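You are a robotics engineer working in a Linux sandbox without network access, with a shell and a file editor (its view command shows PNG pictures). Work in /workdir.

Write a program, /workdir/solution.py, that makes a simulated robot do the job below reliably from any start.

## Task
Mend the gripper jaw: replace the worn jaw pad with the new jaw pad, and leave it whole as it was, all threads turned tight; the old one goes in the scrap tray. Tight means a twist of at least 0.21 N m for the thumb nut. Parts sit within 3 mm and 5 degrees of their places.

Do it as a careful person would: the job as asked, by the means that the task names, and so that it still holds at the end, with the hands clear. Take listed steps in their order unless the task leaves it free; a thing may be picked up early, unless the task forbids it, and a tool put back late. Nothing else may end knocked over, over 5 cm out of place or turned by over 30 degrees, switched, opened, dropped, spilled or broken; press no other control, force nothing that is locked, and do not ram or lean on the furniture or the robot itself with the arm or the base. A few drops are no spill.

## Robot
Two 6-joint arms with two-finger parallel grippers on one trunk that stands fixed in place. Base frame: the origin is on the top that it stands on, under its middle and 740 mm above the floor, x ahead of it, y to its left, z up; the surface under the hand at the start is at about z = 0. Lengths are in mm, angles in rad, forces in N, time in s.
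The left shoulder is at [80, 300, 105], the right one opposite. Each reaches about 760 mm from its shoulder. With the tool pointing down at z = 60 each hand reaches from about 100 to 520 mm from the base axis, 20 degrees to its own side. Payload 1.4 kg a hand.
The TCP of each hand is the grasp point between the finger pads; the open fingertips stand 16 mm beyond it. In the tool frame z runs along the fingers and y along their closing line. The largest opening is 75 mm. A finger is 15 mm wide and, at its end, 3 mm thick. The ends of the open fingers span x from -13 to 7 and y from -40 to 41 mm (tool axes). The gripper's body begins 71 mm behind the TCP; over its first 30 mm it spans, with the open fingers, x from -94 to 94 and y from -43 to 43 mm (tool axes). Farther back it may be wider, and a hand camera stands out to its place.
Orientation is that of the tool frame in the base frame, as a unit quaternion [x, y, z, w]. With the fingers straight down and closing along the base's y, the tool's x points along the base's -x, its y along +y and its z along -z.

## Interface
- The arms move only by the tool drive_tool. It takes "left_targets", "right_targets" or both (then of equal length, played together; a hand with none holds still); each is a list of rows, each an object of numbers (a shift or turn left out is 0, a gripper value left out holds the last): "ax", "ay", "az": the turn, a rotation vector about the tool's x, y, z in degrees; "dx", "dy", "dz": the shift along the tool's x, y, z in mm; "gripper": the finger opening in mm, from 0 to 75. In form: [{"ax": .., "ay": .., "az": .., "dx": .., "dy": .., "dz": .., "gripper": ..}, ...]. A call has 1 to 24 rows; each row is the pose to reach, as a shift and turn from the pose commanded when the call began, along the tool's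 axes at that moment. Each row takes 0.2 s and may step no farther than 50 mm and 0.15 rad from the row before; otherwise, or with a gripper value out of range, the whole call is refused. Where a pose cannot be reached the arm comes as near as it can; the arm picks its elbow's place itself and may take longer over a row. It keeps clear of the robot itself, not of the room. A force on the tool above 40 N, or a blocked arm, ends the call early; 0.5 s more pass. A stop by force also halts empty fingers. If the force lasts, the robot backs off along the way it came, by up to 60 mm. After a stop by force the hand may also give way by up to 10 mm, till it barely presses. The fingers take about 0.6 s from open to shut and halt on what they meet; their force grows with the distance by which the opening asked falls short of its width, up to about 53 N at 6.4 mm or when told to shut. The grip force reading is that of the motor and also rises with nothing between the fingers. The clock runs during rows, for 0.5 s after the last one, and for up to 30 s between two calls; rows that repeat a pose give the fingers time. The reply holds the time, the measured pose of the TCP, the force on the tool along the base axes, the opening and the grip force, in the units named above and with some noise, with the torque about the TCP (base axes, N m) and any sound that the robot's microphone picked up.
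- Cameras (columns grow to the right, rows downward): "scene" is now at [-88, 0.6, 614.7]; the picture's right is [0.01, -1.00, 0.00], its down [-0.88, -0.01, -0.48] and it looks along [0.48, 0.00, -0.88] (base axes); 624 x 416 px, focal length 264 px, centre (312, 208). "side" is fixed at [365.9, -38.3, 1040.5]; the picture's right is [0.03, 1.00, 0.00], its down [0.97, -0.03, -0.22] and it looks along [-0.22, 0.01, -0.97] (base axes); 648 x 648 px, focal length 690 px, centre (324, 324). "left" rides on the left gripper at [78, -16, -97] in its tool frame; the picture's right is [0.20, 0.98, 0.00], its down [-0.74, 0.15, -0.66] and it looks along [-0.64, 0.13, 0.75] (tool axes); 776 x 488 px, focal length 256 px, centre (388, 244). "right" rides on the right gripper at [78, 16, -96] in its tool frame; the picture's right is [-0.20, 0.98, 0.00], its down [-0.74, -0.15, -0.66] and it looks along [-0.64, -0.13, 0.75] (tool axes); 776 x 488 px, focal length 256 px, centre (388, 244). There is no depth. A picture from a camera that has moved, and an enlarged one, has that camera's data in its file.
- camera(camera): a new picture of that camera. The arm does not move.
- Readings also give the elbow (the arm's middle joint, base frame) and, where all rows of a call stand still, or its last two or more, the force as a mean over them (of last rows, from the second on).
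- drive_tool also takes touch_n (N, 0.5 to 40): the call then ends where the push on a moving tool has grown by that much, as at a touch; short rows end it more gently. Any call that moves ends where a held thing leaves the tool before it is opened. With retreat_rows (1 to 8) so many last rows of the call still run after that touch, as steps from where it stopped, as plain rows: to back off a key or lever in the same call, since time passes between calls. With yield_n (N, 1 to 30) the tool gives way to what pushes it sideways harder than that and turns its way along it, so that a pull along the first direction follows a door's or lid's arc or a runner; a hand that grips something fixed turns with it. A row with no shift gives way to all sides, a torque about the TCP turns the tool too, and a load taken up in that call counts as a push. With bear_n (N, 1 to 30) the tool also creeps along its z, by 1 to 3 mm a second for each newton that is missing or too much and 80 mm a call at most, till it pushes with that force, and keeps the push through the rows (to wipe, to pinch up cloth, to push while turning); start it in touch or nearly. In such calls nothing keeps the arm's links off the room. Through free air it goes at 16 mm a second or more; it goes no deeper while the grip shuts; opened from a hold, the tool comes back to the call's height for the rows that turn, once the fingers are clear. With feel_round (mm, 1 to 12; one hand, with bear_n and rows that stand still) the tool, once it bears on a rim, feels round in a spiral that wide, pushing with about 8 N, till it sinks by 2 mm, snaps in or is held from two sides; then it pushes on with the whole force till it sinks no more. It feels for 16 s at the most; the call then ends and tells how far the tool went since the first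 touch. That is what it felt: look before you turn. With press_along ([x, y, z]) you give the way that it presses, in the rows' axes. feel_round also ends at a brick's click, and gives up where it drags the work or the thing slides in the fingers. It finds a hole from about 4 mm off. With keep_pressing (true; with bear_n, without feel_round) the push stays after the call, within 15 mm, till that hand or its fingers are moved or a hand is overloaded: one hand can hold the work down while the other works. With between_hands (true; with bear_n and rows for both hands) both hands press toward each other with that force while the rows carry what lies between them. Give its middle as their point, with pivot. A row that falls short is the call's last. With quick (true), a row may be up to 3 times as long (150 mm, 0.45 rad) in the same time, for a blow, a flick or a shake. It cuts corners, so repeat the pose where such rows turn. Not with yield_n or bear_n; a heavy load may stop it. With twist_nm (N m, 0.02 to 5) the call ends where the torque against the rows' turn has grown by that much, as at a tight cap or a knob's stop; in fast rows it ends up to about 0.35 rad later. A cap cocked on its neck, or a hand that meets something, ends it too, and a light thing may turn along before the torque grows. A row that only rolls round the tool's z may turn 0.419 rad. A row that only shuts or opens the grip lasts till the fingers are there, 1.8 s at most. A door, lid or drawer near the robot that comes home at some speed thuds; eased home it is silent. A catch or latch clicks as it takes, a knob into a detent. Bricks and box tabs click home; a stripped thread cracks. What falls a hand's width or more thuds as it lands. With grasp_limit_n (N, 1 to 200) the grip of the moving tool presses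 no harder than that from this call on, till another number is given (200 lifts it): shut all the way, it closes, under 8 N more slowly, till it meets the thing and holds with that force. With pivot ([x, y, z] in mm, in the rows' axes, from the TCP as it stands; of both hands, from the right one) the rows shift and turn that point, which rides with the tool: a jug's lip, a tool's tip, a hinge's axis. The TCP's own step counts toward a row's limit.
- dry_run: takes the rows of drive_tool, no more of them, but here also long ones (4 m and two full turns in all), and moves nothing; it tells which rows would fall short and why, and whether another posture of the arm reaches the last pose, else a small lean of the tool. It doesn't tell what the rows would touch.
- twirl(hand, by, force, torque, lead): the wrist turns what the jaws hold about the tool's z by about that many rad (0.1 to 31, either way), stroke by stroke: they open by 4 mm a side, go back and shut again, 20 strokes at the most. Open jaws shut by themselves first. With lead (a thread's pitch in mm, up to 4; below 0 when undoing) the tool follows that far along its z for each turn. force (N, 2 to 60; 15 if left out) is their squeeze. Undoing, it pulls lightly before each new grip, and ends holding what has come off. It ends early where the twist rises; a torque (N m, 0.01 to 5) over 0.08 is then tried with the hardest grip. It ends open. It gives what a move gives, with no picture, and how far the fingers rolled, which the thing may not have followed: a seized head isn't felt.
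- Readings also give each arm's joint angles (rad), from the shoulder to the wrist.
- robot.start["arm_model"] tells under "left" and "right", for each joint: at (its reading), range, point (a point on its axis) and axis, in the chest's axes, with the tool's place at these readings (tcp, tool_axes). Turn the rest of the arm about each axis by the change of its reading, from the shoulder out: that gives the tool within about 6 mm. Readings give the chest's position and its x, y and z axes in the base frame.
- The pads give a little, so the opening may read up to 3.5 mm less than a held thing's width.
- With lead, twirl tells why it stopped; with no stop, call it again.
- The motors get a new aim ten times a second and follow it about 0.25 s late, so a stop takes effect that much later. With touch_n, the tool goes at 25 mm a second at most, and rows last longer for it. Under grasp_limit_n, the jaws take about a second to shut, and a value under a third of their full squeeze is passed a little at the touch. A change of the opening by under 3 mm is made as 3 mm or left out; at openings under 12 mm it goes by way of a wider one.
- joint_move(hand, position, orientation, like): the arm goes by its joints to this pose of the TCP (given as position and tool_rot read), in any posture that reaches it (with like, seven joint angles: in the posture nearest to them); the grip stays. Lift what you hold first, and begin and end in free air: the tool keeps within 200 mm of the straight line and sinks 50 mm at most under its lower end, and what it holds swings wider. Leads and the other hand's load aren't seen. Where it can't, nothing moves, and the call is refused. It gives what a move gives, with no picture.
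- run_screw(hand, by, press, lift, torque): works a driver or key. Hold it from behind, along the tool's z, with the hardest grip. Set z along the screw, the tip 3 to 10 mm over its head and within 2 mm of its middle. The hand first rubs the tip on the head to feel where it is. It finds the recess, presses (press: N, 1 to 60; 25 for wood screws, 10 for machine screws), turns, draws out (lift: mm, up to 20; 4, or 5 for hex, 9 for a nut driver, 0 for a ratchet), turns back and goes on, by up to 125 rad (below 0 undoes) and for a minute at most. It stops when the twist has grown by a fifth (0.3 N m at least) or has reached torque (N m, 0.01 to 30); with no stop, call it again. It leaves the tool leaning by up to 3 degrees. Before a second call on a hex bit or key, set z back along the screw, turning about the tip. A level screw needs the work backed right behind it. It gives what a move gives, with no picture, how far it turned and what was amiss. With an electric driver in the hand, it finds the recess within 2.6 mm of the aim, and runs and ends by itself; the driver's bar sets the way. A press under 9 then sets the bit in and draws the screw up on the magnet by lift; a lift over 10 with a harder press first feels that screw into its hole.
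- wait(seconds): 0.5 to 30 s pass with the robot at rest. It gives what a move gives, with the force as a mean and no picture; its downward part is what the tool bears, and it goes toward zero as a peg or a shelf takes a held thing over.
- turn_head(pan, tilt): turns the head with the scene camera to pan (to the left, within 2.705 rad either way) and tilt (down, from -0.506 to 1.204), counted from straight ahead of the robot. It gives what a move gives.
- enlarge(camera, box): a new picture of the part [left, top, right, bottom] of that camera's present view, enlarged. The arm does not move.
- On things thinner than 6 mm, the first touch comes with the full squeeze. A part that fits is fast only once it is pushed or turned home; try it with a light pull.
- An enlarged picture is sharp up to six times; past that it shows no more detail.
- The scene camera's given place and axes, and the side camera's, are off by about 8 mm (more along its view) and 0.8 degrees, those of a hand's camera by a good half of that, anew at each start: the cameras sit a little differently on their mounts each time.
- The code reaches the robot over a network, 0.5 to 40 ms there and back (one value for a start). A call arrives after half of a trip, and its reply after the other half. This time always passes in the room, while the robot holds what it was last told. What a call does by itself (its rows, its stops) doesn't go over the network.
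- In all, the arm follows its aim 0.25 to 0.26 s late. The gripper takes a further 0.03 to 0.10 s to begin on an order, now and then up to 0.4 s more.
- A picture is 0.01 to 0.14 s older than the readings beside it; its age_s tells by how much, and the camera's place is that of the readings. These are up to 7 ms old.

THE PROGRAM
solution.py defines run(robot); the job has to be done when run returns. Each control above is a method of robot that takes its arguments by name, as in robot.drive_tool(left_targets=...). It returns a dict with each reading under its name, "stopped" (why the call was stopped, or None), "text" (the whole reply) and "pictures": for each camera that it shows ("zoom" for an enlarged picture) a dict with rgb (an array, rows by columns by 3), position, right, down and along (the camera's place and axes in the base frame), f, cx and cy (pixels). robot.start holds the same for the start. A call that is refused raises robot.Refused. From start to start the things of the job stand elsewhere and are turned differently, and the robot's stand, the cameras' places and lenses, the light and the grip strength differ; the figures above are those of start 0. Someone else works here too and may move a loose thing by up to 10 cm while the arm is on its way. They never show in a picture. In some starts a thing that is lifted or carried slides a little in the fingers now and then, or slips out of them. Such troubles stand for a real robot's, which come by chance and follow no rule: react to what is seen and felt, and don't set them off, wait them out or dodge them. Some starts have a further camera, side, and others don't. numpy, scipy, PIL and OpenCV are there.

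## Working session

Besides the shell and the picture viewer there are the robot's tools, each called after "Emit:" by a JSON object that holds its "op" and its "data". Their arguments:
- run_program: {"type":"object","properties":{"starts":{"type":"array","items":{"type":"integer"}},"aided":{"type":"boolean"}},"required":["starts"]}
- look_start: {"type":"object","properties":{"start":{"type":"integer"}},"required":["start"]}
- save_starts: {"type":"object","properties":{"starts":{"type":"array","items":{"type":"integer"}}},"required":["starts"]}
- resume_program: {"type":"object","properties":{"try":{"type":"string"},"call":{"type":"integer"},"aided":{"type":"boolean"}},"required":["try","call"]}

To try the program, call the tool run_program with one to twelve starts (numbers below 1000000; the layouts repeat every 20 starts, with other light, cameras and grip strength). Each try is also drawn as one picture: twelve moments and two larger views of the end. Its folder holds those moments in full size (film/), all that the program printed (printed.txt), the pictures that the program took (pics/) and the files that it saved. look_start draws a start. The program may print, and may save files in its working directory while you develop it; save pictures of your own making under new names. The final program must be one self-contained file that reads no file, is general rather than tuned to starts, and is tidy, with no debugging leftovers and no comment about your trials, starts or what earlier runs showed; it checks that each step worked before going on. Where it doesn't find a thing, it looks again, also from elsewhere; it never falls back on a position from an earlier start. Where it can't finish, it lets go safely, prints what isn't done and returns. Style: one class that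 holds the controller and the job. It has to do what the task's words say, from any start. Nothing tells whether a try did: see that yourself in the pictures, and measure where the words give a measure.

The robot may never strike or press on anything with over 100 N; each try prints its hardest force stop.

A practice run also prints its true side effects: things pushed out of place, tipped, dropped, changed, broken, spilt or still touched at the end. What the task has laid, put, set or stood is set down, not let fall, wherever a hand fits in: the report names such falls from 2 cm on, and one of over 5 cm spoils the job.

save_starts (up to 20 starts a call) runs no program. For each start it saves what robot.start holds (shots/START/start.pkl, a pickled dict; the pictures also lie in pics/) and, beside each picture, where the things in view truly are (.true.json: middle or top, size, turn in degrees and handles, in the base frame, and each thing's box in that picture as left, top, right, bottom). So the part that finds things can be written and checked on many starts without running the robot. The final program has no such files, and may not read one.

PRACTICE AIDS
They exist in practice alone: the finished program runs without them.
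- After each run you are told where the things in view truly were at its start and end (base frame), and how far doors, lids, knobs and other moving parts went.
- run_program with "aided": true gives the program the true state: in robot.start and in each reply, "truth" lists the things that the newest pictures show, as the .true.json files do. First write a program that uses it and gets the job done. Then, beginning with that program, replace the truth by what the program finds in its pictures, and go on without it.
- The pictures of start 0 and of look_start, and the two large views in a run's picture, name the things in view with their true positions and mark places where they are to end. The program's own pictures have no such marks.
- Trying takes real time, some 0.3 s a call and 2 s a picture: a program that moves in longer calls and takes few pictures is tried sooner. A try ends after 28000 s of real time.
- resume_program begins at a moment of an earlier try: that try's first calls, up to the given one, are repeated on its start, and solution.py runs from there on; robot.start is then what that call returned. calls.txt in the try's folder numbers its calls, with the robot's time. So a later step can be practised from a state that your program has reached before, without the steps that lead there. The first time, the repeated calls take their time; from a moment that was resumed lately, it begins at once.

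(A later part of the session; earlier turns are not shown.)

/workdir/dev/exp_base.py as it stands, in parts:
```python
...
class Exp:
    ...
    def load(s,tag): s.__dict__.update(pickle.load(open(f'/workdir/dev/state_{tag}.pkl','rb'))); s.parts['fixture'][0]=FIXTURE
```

```bash
cd /workdir/dev; cat src/g_nuts.py src/h_job.py shim.py x8.py; cat vf.py
```

```text
    # ---- The thumb nuts

    def on_stud(self, side, height, roll):
        """The tool's pose for a nut at this height of a stud, rolled from the middle of its range."""
        point = carry(self.lying['fixture'], (0, STUD[side], height + NUT.hold))
        return downward(point, self.bearing(side, point) + 180 + roll)

    def roll(self, side):
        tool = self.tool(side)
        return wrap(heading(tool) - self.bearing(side, tool[:3, 3]) - 180)

    def twist(self, side):
        return self.now[side + '_moment'][2]

    def nut_height(self, side):
        """Looks at a nut on its stud and tells how high it is."""
        name = side + ' nut'
        pictures = self.look(side, name)
        self.lying[name] = raised(self.seat(name), self.lying[name][2, 3] - FRAME_TOP)
        for leeway in (1.5, 6):
            if self.refit(name, pictures, (0.7, 0.7, leeway, 0.01, 0.01, 0.001)):
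                return self.lying[name][2, 3]
        raise RuntimeError(f'the {name} is not seen on its stud')

    def stroke(self, side, height, to, lead=PITCH, **options):
        """Rolls the hand about a stud, following its thread."""
        roll = self.roll(side)
        turns = np.linspace(0, to - roll, 2 + int(abs(to - roll) / 8.3))[1:]
        return self.follow(side, [self.on_stud(side, height + lead * turn / 360, roll + turn) for turn in turns],
                           **options)

    def grip_nut(self, side, roll):
        """Takes a new grip on a nut on its stud, at this roll; tells how high the nut is."""
        name = side + ' nut'
        height = self.lying[name][2, 3]
        self.grip(side, 46)
        if np.linalg.norm(gap(self.tool(side), self.on_stud(side, height, 0))[:3]) < 8:
            self.stroke(side, height, roll, lead=0)
        else:
            self.cruise(side, self.on_stud(side, CRUISE - NUT.hold, roll))
        for _ in range(3):
            height = self.nut_height(side)
            goal = self.on_stud(side, height, roll)
            miss = np.linalg.norm(gap(self.tool(side), goal)[:3])
            self.settle(side, goal, 1, 3)
            if miss < 8:
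                break
        self.grip(side, 0)
        if not self.gripped(side, name):
            raise RuntimeError(f'the fingers missed the {name}')
        return height

    def unscrew(self, side):
        """Undoes a nut stroke by stroke, till a light pull lifts it off."""
        name = side + ' nut'
        for _ in range(24):
            height = self.grip_nut(side, -SWEEP)
            self.stroke(side, height, SWEEP)
            if height > THREAD_START - 1.5 and self.gripped(side, name):
                start = self.tool(side)
                self.line(side, raised(start, 12), stride=2, touch_n=9)
                if self.tool(side)[2, 3] > start[2, 3] + 6 and self.gripped(side, name):
                    self.lying[name] = self.tool(side) @ inverse(downward((0, 0, NUT.hold), 90))
                    self.take_hold(side, name)
                    return
                self.line(side, start)
        raise RuntimeError(f'the {name} does not come off')

    def tighten(self, side):
        """Turns the gripped nut on in small steps, reading the twist at rest; tells the greatest reading."""
        twists = [0]
        for _ in range(12):
            if self.roll(side) < -SWEEP - 8 or not self.gripped(side, side + ' nut'):
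                break
            self.rows(side, [spin(2.5)] + [spin(5)] * 5)
            twists.append(self.twist(side))
            if twists[-1] > FIRM + self.drag[side]:
                break
        return max(twists)

    def screw_on(self, side):
        """Runs a nut down its stud and tightens it."""
        name = side + ' nut'
        drags, firmest = [0.07], []
        for _ in range(30):
            height = self.grip_nut(side, SWEEP)
            push = {'bear_n': 2} if height > THREAD_START - 2 else {}
            if firmest and firmest[-1] > TIGHT / 2 or self.stroke(side, height, -SWEEP, twist_nm=0.2, **push):
                if height < FRAME_TOP + 2:
                    self.drag[side] = np.median(drags)
                    firmest.append(self.tighten(side) - self.drag[side])
            else:
                drags.append(self.twist(side))
            if firmest and max(firmest) > (FIRM if len(firmest) < 4 else TIGHT + 0.04):
                self.grip(side, 46)
                return max(firmest)
        raise RuntimeError(f'the {name} does not get tight')

    # ---- The job

    def in_place(self, name, where):
        at = self.lying[name]
        if where == 'seat':
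            return self.is_home(name, at)
        if where == 'tray':
            return (np.abs(carry(inverse(self.lying['tray']), self.corners(name).mean(0))) < (45, 75, 30)).all()
        return self.corners(name)[:, 2].min() < 6

    def destination(self, name, where, hands):
        if where == 'seat':
            return self.seat(name)
        if where == 'tray':
            return raised(self.lying['tray'], TRAY_FLOOR)
        return self.free_spot(name, hands, carry(self.lying['fixture'], (-95, 2 * SEATS[name][1], 0)))

    def transfer(self, name, where):
        """Takes a thing to the table, the tray or its seat, and sees that it is there."""
        hands = [name.split()[0]] if THINGS[name] is NUT else HANDS
        goal = self.destination(name, where, hands)
        if THINGS[name] is NUT and self.is_home(name, self.lying[name]):
            hand = hands[0]
            self.use(hand)
            self.unscrew(hand)
        else:
            hand = self.pick(name, goal, hands)
        goal = self.bring(hand, goal)
        (self.insert if where == 'seat' else self.set_down)(hand, goal)
        self.rise(hand, self.tool(hand)[2, 3] + 30)
        if not self.refit(name, self.look(hand, name)) or not self.in_place(name, where):
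            raise RuntimeError(f'the {name} is not where it was put')

    def mend(self):
        self.survey()
        for hand in HANDS:
            self.use(hand)
            for roll in (SWEEP, -SWEEP):
                self.cruise(hand, self.on_stud(hand, CRUISE - NUT.hold, roll), gripper=46)
                self.look(hand, 'fixture')
            self.transfer(hand + ' nut', 'table')
        self.transfer('frame', 'table')
        self.transfer('worn pad', 'tray')
        self.transfer('new pad', 'seat')
        self.transfer('frame', 'seat')
        for hand in HANDS:
            self.transfer(hand + ' nut', 'seat')
            print(hand, self.screw_on(hand))
        self.rest(self.active)


# ======== development shim ========
import pickle, time, sys, traceback, os
np.set_printoptions(precision=2, suppress=True, linewidth=190)
_fit = fit
_log = open('log.txt', 'w', buffering=1)
def log(*a): print(*a, file=_log)
TRUE = {'frame': 'clamp frame', 'worn pad': 'worn jaw pad', 'new pad': 'new jaw pad', 'left nut': 'thumb nut', 'right nut': 'thumb nut', 'tray': 'scrap tray'}
DEV = None
def fit(pictures, bodies, moving, frame, sigma):
    m, sh, db = _fit(pictures, bodies, moving, frame, sigma)
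    e = gap(frame, m @ frame); at = m @ bodies[moving[0]][1]
    extra = ''
    if moving[0] in TRUE and DEV:
        p = THINGS[moving[0]].points; c = carry(at, (0, 0, 13 if 'pad' in moving[0] else p[:, 2].max() / 2))
        extra = f' centre {c} tilt {np.degrees(at[:2,2])} yaw {heading(at):.1f} {DEV.truth(moving[0], c)}'
    log(f'      [{DEV.n}] fit {moving[0]} share {sh:.2f} moved {e[:3]} {np.degrees(e[3:])} sd {np.sqrt(np.diag(db))[:3]}{extra}')
    if DEV.keep:
        pickle.dump(([{k: (cv2.imencode('.jpg', v, [1, 96])[1] if k == 'rgb' else v) for k, v in p.items() if k != 'blurred'} for p in pictures], {k: (v[1], DEV.width(k) if k in HANDS else None) for k, v in bodies.items()}, moving, frame, sigma, m, sh, DEV.tr),
                    open(f'fit_{DEV.n:04d}_{DEV.k}_{moving[0].replace(" ", "_")}.pkl', 'wb')); DEV.k += 1
    return m, sh, db
class Dev(Mender):
    keep = True
    def __init__(s, robot, state=None):
        global DEV
        DEV = s; s.n = 0; s.k = 0; s.tr = None
        if state:
            s.__dict__.update(pickle.load(open(state, 'rb'))); s.robot = robot
            if 'left_position' in robot.start: s.now = robot.start
        else: super().__init__(robot)
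    def truth(s, name, c=None):
        t = s.tr; t = t['things'] if isinstance(t, dict) else t
        l = [(x['centre'], x['yaw'], x['tilt']) for x in t or [] if x['name'] == TRUE[name]]
        if c is not None and l: l = min(l, key=lambda x: np.linalg.norm(np.array(x[0]) - c))
        return f'TRUE {l}' if l else ''
    def call(s, control, **kw):
        s.n += 1; s.k = 0
        r = super().call(control, **kw)
        if r.get('truth'): s.tr = r['truth']
        if control not in ('camera', 'enlarge'):
            h = 'left' if 'left_targets' in kw else 'right' if 'right_targets' in kw else kw.get('hand', s.active or 'left')
            rows = kw.get(h + '_targets', []); opt = {k: v for k, v in kw.items() if not k.endswith('_targets')}
            if rows and 'gripper' in rows[-1]: opt['g'] = rows[-1]['gripper']
            ex = ' | '.join(l[:150] for l in r['text'].split('\n') if l and not l.startswith(('left_', 'right_', 'chest', 'head', 't:', 'left joints', 'right joints')))
            if 'left_position' in r:
                t = s.tool(h); fr = sys._getframe(1); names = []
                while fr and len(names) < 4:
                    if fr.f_code.co_name not in ('rows', 'follow', 'call', '<genexpr>', '<lambda>'): names.append(fr.f_code.co_name)
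                    fr = fr.f_back
                log(f'{s.n} t{r["t"]:.0f} {"<".join(names[:3])} {h[0]} x{len(rows)} {opt or ""} at {t[:3,3]} yaw {heading(t):.0f} F {r[h+"_force"]} M {r[h+"_moment"]} w {r[h+"_gripper_width"]} {ex}')
            else: log(s.n, control, ex)
        return r
    def mark(s, tag):
        d = {k: v for k, v in s.__dict__.items() if k != 'robot'}; d['now'] = dict(s.now, pictures=None)
        pickle.dump(d, open(f'state_{tag}.pkl', 'wb')); log(f'#### {tag} at call {s.n}')
    def transfer(s, name, where):
        s.mark('before_' + name.replace(' ', '_') + '_' + where)
        return super().transfer(name, where)
    def screw_on(s, side):
        s.mark('before_screw_' + side)
        r = super().screw_on(side); log('>>>> tight', side, r); return r
def run(robot):
    s=Dev(robot)
    try: s.mend()
    except RuntimeError as e:
        log('!!!!',e); print('FAILED',e); s.mark('fail')
        for c in ('scene','left','right'): s.snap(c)
        log(s.tr)
"""vf.py RUN scale cols n[:k][w] ... : shows saved fits (zoom picture; w = whole) with outlines; r = raw"""
import sys,glob,pickle
from core import *
from mont import mont
np.set_printoptions(precision=2, suppress=True, linewidth=170)
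def loadfit(f):
    ps,b,mv,fr,sg,m,sh,tr=pickle.load(open(f,'rb'))
    for p in ps: p['rgb']=cv2.imdecode(p['rgb'],1)
    b={k:(finger_shapes(w) if k in HANDS else THINGS[k].shapes,a) for k,(a,w) in b.items()}
    return ps,b,mv,fr,sg,m,sh,tr
def overlay(p,b,mv,col=(0,255,0)):
    im=p['rgb'].copy(); X,n,c=outline(p,b,mv,5)
    for u in project(p,X): cv2.circle(im,tuple(((u-.5)*16).astype(int)),12,col,-1,cv2.LINE_AA,4)
    return im
if __name__=='__main__':
    run=sys.argv[1]; ims=[]
    for a in sys.argv[4:]:
        r=run
        if '/' in a: r,a=a.split('/')
        t=a.rstrip('wr'); n,k=(t.split(':')+['*'])[:2]
        f=sorted(glob.glob(f'/workdir/runs/{r}/fit_{int(n):04d}_{k}_*'))[-1]
        ps,b,mv,fr,sg,m,sh,tr=loadfit(f); b={k:(s,m@x if k in mv else x) for k,(s,x) in b.items()}
        p=ps[0] if 'w' in a else ps[-1]
        im=p['rgb'].copy() if 'r' in a else overlay(p,b,mv)
        cv2.putText(im,f.split('/')[-1][4:-4]+' %.2f'%sh,(5,18),0,.6,(255,255,0),2); ims.append(im)
    mont(ims,'/tmp/a.png',int(sys.argv[3]),float(sys.argv[2]))
```

```bash
cd /workdir/dev; cat x9.py; ls ../runs | tail -15; head -c 2500 ../runs/021_start5/log.txt; echo; python - <<'E'
import json,glob
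for s in range(20):
    t=json.load(open(glob.glob(f'/workdir/shots/{s}/pics/*scene.true.json')[0]))
    t=t['things'] if isinstance(t,dict) else t
    print(s,[(x['name'][:9],[round(v) for v in x['centre'][:2]],round(x['yaw'])) for x in t if x['name'] in('new jaw pad','scrap tray','clamp frame')])
E
```

```text
import re
def test(s,robot,hand,g,w):
    back=inverse(s.read(hand)); rows=[]
    for q in [raised(g,80),raised(g,40),raised(g,15),g]:
        st=back@q; rows.append(dict(zip(('dx','dy','dz','ax','ay','az'),np.r_[st[:3,3],np.degrees(rotvec(st))].tolist()),gripper=w))
    t=robot.dry_run(**{hand+'_targets':rows})['text']
    m=re.search(r'\(row (\d+): (.*?); short by ([\d.]+)',t)
    return '%s%s%3.0f'%(m.group(1),'B' if 'body' in m.group(2) else 'J' if 'joint' in m.group(2) else '?',float(m.group(3))) if m else 'ok   '
def run(robot):
    s=Dev(robot); hand='left'
    s.rest(hand,-50); c,yaw=(72,165),-160
    for real,w in ((75,40),(52,52),(42,42),(36,36),(0,0)):
        s.grip(hand,real)
        for turn in (0,180):
          for off in (-35,0,35):
            log('l',real,w,turn,'%3d'%off,'|'.join(test(s,robot,hand,pose((*c,0))@spin(yaw-90+turn)@downward((0,off,23),90,lean),w) for lean in (-20,-10,0,10,20,30)))
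    s.grip(hand,42)
    for x in (-10,20,60,100,120,140):
        log('l map',x,'|'.join('%d:'%y+test(s,robot,hand,downward((x,y,23),0),42) for y in (130,140,150,160,170,180,200)))
014_start0
015_start0
016_start0
017_start0
018_start0
018_start1
018_start11
018_start13
018_start5
018_start6
018_start7
018_start9
019_start0
020_start0
021_start5
1 t2 cruise<rest<run l x7  at [198.04 134.06 115.66] yaw 130 F [-0.2, 0.0, -0.5] M [-0.03, -0.03, -0.02] w 75.1 
2 t3 grip<run<<module> l x1 {'grasp_limit_n': 200, 'g': 75} at [198.34 133.86 115.57] yaw 130 F [1.8, -1.5, -0.1] M [0.0, 0.0, 0.02] w 75.1 
l 75 40 0 -35 2B 15|2B 15|2B 14|2B 15|2B 15|2B 15
l 75 40 0   0 2B 15|2B 15|2B 14|2B 15|2B 15|1J  8
l 75 40 0  35 2B 25|2B 12|2B 14|2B 12|1J  8|1J 19
l 75 40 180 -35 1B 42|2B 11|2B 12|2B  7|3B 28|3B 24
l 75 40 180   0 2B 13|2B 13|2B 12|2B 13|2B 13|2B 15
l 75 40 180  35 2B 13|2B 13|2B 12|2B 13|2B 13|2B 14
3 t5 grip<run<<module> l x1 {'grasp_limit_n': 200, 'g': 52} at [198.03 134.57 116.14] yaw 130 F [1.1, -0.8, 0.9] M [0.02, 0.02, 0.02] w 52.2 
l 52 52 0 -35 2B 15|2B 14|2B 14|2B 15|2B 15|2B 14
l 52 52 0   0 2B 16|2B 15|2B 14|2B 15|2B 15|1J  8
l 52 52 0  35 2B  5|3B 28|3B 25|3B 23|1J  7|1J 19
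l 52 52 180 -35 1B 42|ok   |4B  8|3B  5|3B 11|3B 12
l 52 52 180   0 2B 15|2B 13|2B 12|2B 13|2B 13|2B 15
l 52 52 180  35 2B 13|2B 13|2B 12|2B 12|2B 13|2B 15
4 t7 grip<run<<module> l x1 {'grasp_limit_n': 200, 'g': 42} at [198.23 134.46 115.94] yaw 130 F [1.1, -1.1, 0.1] M [0.02, -0.02, 0.0] w 42.2 
l 42 42 0 -35 2B 11|2B 12|2B 12|2B  7|2B  5|3B 28
l 42 42 0   0 2B 15|2B 15|2B 14|2B 15|2B 15|1J  8
l 42 42 0  35 3B 26|3B 22|3B 18|3B 13|1J  9|1J 19
l 42 42 180 -35 1B 43|ok   |ok   |4B  8|4B 17|3B  6
l 42 42 180   0 2B 13|2B 13|2B 12|2B 13|2B 13|2B 14
l 42 42 180  35 2B  9|2B 11|2B 11|2B 11|2B 10|2B 11
5 t10 grip<run<<module> l x1 {'grasp_limit_n': 200, 'g': 36} at [198.03 134.66 115.96] yaw 130 F [0.2, -0.9, -0.9] M [-0.07, 0.0, -0.01] w 35.9 
l 36 36 0 -35 3B  3|3B 10|3B 15|3B 18|3B 20|3B 21
l 36 36 0   0 2B 14|2B 14|2B 12|2B 12|2B 12|1J  8
l 36 36 0  35 3B 23|3B 19|3B 13|3B  6|1J  9|1J 19
l 36 36 180 -35 1B 43|ok   |ok   |ok   |4B 13|3B  3
l 36 36 180   0 2B 12|2B 11|2B 12|2B 12|2B 12|2B 13
l 36 36 180  35 2B  5|2B  4|2B  4|3B 28|2B  5|2B  8
6 t12 grip<run<<module> l x1 {'grasp_limit_n': 200, 'g': 0} at [198.43 134.86 115.96] yaw 130 F [0.4, -1.1, 0.3] M [-0.02, 0.0, -0.02] w 0.0 
l 0 0 0 -35 ok   |ok   |ok   |ok   |ok   |ok   
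l 0 0 0   0 ok   |ok   |ok   |ok   |ok   |1J  8
l 0 0 0  35 ok   |ok   |ok   |ok   |1J  8|1J 19
l 0 0 180 -35 1B 43|ok   |ok   |ok   |ok   |ok   
l 0 0 180   0 ok   |ok   |ok   |ok   |ok   |ok   
l 0 0 180  35 ok   |ok   |ok   |ok   |ok   |ok   
7 t14 grip<run<<module> l x1 {'grasp_limit_n': 200, 'g': 42} at [197.83 135.56 115.27] yaw 130 F [-0.5, 0.0, -0.2] M [-0.05, 0.0, 0.01] w 42.2 
l map -10 130
0 [('new jaw p', [252, 298], -57), ('clamp fra', [250, -30], -90), ('scrap tra', [260, -320], -90)]
1 [('new jaw p', [254, 235], -159), ('clamp fra', [300, 20], -90), ('scrap tra', [310, -270], -90)]
2 [('new jaw p', [259, 240], 96), ('clamp fra', [250, -30], -90), ('scrap tra', [260, -320], -90)]
3 [('new jaw p', [318, 277], -13), ('clamp fra', [250, -30], -90), ('scrap tra', [260, -320], -90)]
4 [('new jaw p', [265, 325], 172), ('clamp fra', [300, 20], -90), ('scrap tra', [310, -270], -90)]
5 [('new jaw p', [72, 165], -160), ('clamp fra', [250, 70], -90), ('scrap tra', [260, -220], -90)]
6 [('new jaw p', [192, 176], -81), ('clamp fra', [300, -80], -90), ('scrap tra', [310, -370], -90)]
7 [('new jaw p', [212, 393], -170), ('clamp fra', [200, 70], -90), ('scrap tra', [210, -220], -90)]
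8 [('new jaw p', [234, 214], -3), ('clamp fra', [250, -80], -90), ('scrap tra', [260, -370], -90)]
9 [('new jaw p', [189, 351], 102), ('clamp fra', [300, 120], -90), ('scrap tra', [310, -170], -90)]
10 [('new jaw p', [270, 237], 124), ('clamp fra', [250, -30], -90), ('scrap tra', [260, -320], -90)]
11 [('new jaw p', [168, 210], 59), ('clamp fra', [200, -80], -90), ('scrap tra', [210, -370], -90)]
12 [('new jaw p', [194, 197], -89), ('clamp fra', [300, 20], -90), ('scrap tra', [310, -270], -90)]
13 [('new jaw p', [135, 64], 10), ('clamp fra', [300, -80], -90), ('scrap tra', [310, -370], -90)]
14 [('new jaw p', [201, 337], -56), ('clamp fra', [300, 20], -90), ('scrap tra', [310, -270], -90)]
15 [('new jaw p', [263, 395], 54), ('clamp fra', [250, 70], -90), ('scrap tra', [260, -220], -90)]
16 [('new jaw p', [271, 207], -23), ('clamp fra', [300, -80], -90), ('scrap tra', [310, -370], -90)]
17 [('new jaw p', [229, 283], -53), ('clamp fra', [300, 20], -90), ('scrap tra', [310, -270], -90)]
18 [('new jaw p', [276, 300], -38), ('clamp fra', [250, -30], -90), ('scrap tra', [260, -320], -90)]
19 [('new jaw p', [248, 248], 133), ('clamp fra', [250, -30], -90), ('scrap tra', [260, -320], -90)]
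```

```bash
cd /workdir/runs; grep -n "fit new pad" 018_start11/log.txt 018_start13/log.txt | cut -c1-230 | tail -32; tail -12 018_start11/log.txt | cut -c1-260
```

```text
018_start11/log.txt:13:      [17] fit new pad share 1.00 moved [ 1.7   3.17 -2.19] [-0.08  0.05 -1.43] sd [0.35 0.99 1.88] centre [148.71 213.19  10.81] tilt [0.05 0.08] yaw -31.4 TRUE ([168.0, 210.0, 13.0], 59.0, 0)
018_start11/log.txt:14:      [17] fit new pad share 1.00 moved [ 0.12  0.1  -0.34] [-0.02 -0.01  0.01] sd [0.26 0.78 1.44] centre [148.83 213.29  10.46] tilt [0.04 0.1 ] yaw -31.4 TRUE ([168.0, 210.0, 13.0], 59.0, 0)
018_start11/log.txt:335:      [330] fit new pad share 1.00 moved [ -1.99 -10.96 -10.05] [-2.95  0.54  0.05] sd [0.09 0.24 0.42] centre [146.96 203.01   0.39] tilt [0.58 3.05] yaw 148.7 TRUE ([168.0, 210.0, 13.0], 59.0, 0)
018_start11/log.txt:340:      [334] fit new pad share 0.99 moved [ 3.96 10.96 12.77] [ 2.19 -0.61 -0.44] sd [0.06 0.23 0.24] centre [150.79 213.47  13.17] tilt [-0.02  0.85] yaw 148.2 TRUE ([168.0, 210.0, 13.0], 59.0, 0)
018_start11/log.txt:345:      [338] fit new pad share 0.98 moved [-0.39  0.02 -0.38] [0.35 0.02 0.03] sd [0.06 0.15 0.16] centre [150.4  213.41  12.79] tilt [-0.   0.5] yaw 148.2 TRUE ([168.0, 210.0, 13.0], 59.0, 0)
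018_start11/log.txt:350:      [342] fit new pad share 0.94 moved [-0.21  0.05  0.03] [-0.21  0.17 -0.19] sd [0.07 0.15 0.16] centre [149.74 210.94  63.28] tilt [0.   1.12] yaw 148.3 TRUE ([167.0, 211.0, 68.0], 59.0, 1)
018_start11/log.txt:354:      [346] fit new pad share 0.92 moved [-0.18 -0.04 -0.  ] [-0.02  0.02 -0.18] sd [0.07 0.15 0.16] centre [177.02 -76.6   81.86] tilt [-0.12 -0.13] yaw 179.3 TRUE ([200.0, -78.0, 81.0], 90.0, 1)
018_start11/log.txt:360:      [352] fit new pad share 0.78 moved [-0.21 -0.01  0.02] [-0.    0.02 -0.2 ] sd [0.07 0.18 0.17] centre [178.97 -80.41  49.83] tilt [ 0.   -0.01] yaw 179.2 TRUE ([201.0, -82.0, 49.0], 90.0, 1)
018_start11/log.txt:364:      [356] fit new pad share 0.78 moved [-0.22 -0.    0.09] [ 0.07  0.01 -0.2 ] sd [0.08 0.18 0.21] centre [177.8  -78.47  51.53] tilt [ 0.06 -0.23] yaw 179.3 TRUE ([200.0, -80.0, 51.0], 90.0, 1)
018_start11/log.txt:367:      [359] fit new pad share 0.77 moved [-0.21 -0.45  0.31] [-0.46  0.04 -0.12] sd [0.07 0.2  0.19] centre [178.18 -77.7   44.16] tilt [0.08 0.15] yaw 179.4 TRUE ([201.0, -79.0, 43.0], 90.0, 1)
018_start11/log.txt:372:      [364] fit new pad share 0.85 moved [0.52 1.66 2.09] [-0.54  0.18 -0.2 ] sd [0.07 0.25 0.26] centre [178.37 -77.05  44.09] tilt [0.18 0.54] yaw 179.3 TRUE ([200.0, -79.0, 43.0], 90.0, 1)
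018_start13/log.txt:13:      [17] fit new pad share 1.00 moved [ 3.96  0.69 -0.92] [-0.02  0.13 -1.73] sd [0.16 0.94 2.24] centre [150.99  63.69  12.08] tilt [0.13 0.02] yaw -79.7 TRUE ([135.0, 64.0, 13.0], 10.0, 0)
018_start13/log.txt:14:      [17] fit new pad share 1.00 moved [ 0.05  0.01 -0.17] [-0.01  0.06 -0.  ] sd [0.16 0.69 1.59] centre [151.05  63.71  11.91] tilt [0.2  0.03] yaw -79.7 TRUE ([135.0, 64.0, 13.0], 10.0, 0)
018_start13/log.txt:335:      [332] fit new pad share 0.98 moved [-0.38 -1.25  0.88] [ 0.26 -0.63  0.27] sd [0.08 0.19 0.29] centre [150.53  62.41  12.79] tilt [-0.43 -0.23] yaw -79.5 TRUE ([135.0, 64.0, 13.0], 10.0, 0)
018_start13/log.txt:339:      [335] fit new pad share 0.99 moved [0.15 0.35 0.35] [-0.15  0.04  0.05] sd [0.07 0.17 0.21] centre [150.69  62.79  13.15] tilt [-0.39 -0.08] yaw -79.4 TRUE ([135.0, 64.0, 13.0], 10.0, 0)
018_start13/log.txt:345:      [340] fit new pad share 0.96 moved [0.12 0.44 0.43] [-0.08  0.06  0.14] sd [0.06 0.14 0.15] centre [150.82  63.24  13.58] tilt [-0.33 -0.  ] yaw -79.3 TRUE ([135.0, 64.0, 13.0], 10.0, 0)
018_start13/log.txt:352:      [346] fit new pad share 0.92 moved [-0.04  0.05  0.18] [-0.07  0.17  0.27] sd [0.08 0.15 0.17] centre [150.8   63.15  79.15] tilt [-0.01 -0.93] yaw -79.4 TRUE ([135.0, 64.0, 79.0], 10.0, 0)
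018_start13/log.txt:355:      [349] fit new pad share 0.88 moved [-0.08  0.03  0.39] [-0.39 -0.04  0.21] sd [0.08 0.16 0.18] centre [312.28 -79.91  83.1 ] tilt [-0.08  0.69] yaw -0.8 TRUE ([296.0, -78.0, 82.0], 89.0, 1)
018_start13/log.txt:359:      [353] fit new pad share 0.96 moved [-0.14  0.19 -0.3 ] [ 0.61 -0.01  0.27] sd [0.07 0.15 0.16] centre [315.96 -80.41  50.51] tilt [ 0.23 -0.67] yaw 0.1 TRUE ([300.0, -79.0, 50.0], 90.0, 0)
018_start13/log.txt:362:      [356] fit new pad share 0.96 moved [-0.15  1.05  0.09] [-0.36 -0.05  0.23] sd [0.07 0.34 0.16] centre [316.74 -80.4   42.81] tilt [ 0.07 -0.15] yaw 0.1 TRUE ([301.0, -80.0, 42.0], 90.0, 0)
018_start13/log.txt:367:      [361] fit new pad share 0.97 moved [0.92 0.22 0.77] [ 0.3  -0.06  0.05] sd [0.07 0.36 0.23] centre [316.31 -80.8   42.77] tilt [-0.06 -0.3 ] yaw 0.0 TRUE ([301.0, -80.0, 42.0], 90.0, 0)
563 t797 line<settle<grip_nut l x1  at [177.51  12.45  62.33] yaw -150 F [1.8, -2.3, 1.7] M [0.12, 0.02, -0.02] w 45.6 
564 t798 line<settle<grip_nut l x1  at [177.41  12.45  62.43] yaw -150 F [-0.4, 0.9, -0.9] M [-0.02, 0.02, -0.01] w 45.6 
565 t799 grip<grip_nut<screw_on l x1 {'grasp_limit_n': 200, 'g': 0} at [178.01  11.95  62.51] yaw -151 F [-1.0, 1.5, -1.1] M [-0.13, -0.13, 0.04] w 27.2 
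566 t805 stroke<screw_on<screw_on l x24 {'twist_nm': 0.2} at [177.51  11.07  62.52] yaw 16 F [2.0, -3.6, 1.0] M [0.18, -0.03, 0.1] w 27.2 
567 t806 grip<grip_nut<screw_on l x1 {'grasp_limit_n': 200, 'g': 46} at [177.32  11.17  62.31] yaw 16 F [0.4, -0.7, -0.1] M [-0.01, 0.04, 0.07] w 46.0 
568 t811 stroke<grip_nut<screw_on l x24  at [178.73  10.14  63.57] yaw -152 F [-1.9, 4.0, -1.9] M [0.0, -0.04, -0.08] w 46.0 
      [570] fit fixture share 0.98 moved [-1.09 -0.47  0.03] [-0.05  0.05 -0.05] sd [0.23 0.35 0.34]
      [570] fit left nut share 0.68 moved [-0.43  0.52 -0.49] [-0.12  0.04  0.  ] sd [0.17 0.17 0.17] centre [178.13  11.71  54.43] tilt [0.04 0.12] yaw -0.5 TRUE ([200.0, 10.0, 55.0], -44.0, 0)
571 t812 line<settle<grip_nut l x1  at [180.44  10.68  63.18] yaw -151 F [0.4, -1.5, -0.4] M [0.03, -0.02, -0.01] w 46.0 
572 t813 line<settle<grip_nut l x1  at [179.14  11.29  62.6 ] yaw -151 F [0.7, -0.6, 0.2] M [0.08, -0.04, -0.02] w 46.0 
573 t814 grip<grip_nut<screw_on l x1 {'grasp_limit_n': 200, 'g': 0} at [178.94  12.09  62.6 ] yaw -150 F [-0.3, -0.3, 0.4] M [0.27, 0.11, 0.01] w 26.4 
574 t822 stroke<screw_on<screw_on l x24 {'twist_nm': 0.2} at [177.67  11.03  62.5 ] yaw 45 F [-0.8, 2.0, 0.0] M [0.02, 0.08, -0.03] w 26.4 stopped in row 21 (left hand): the torque grew by the amount asked; the commanded pose is now the measured one
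```

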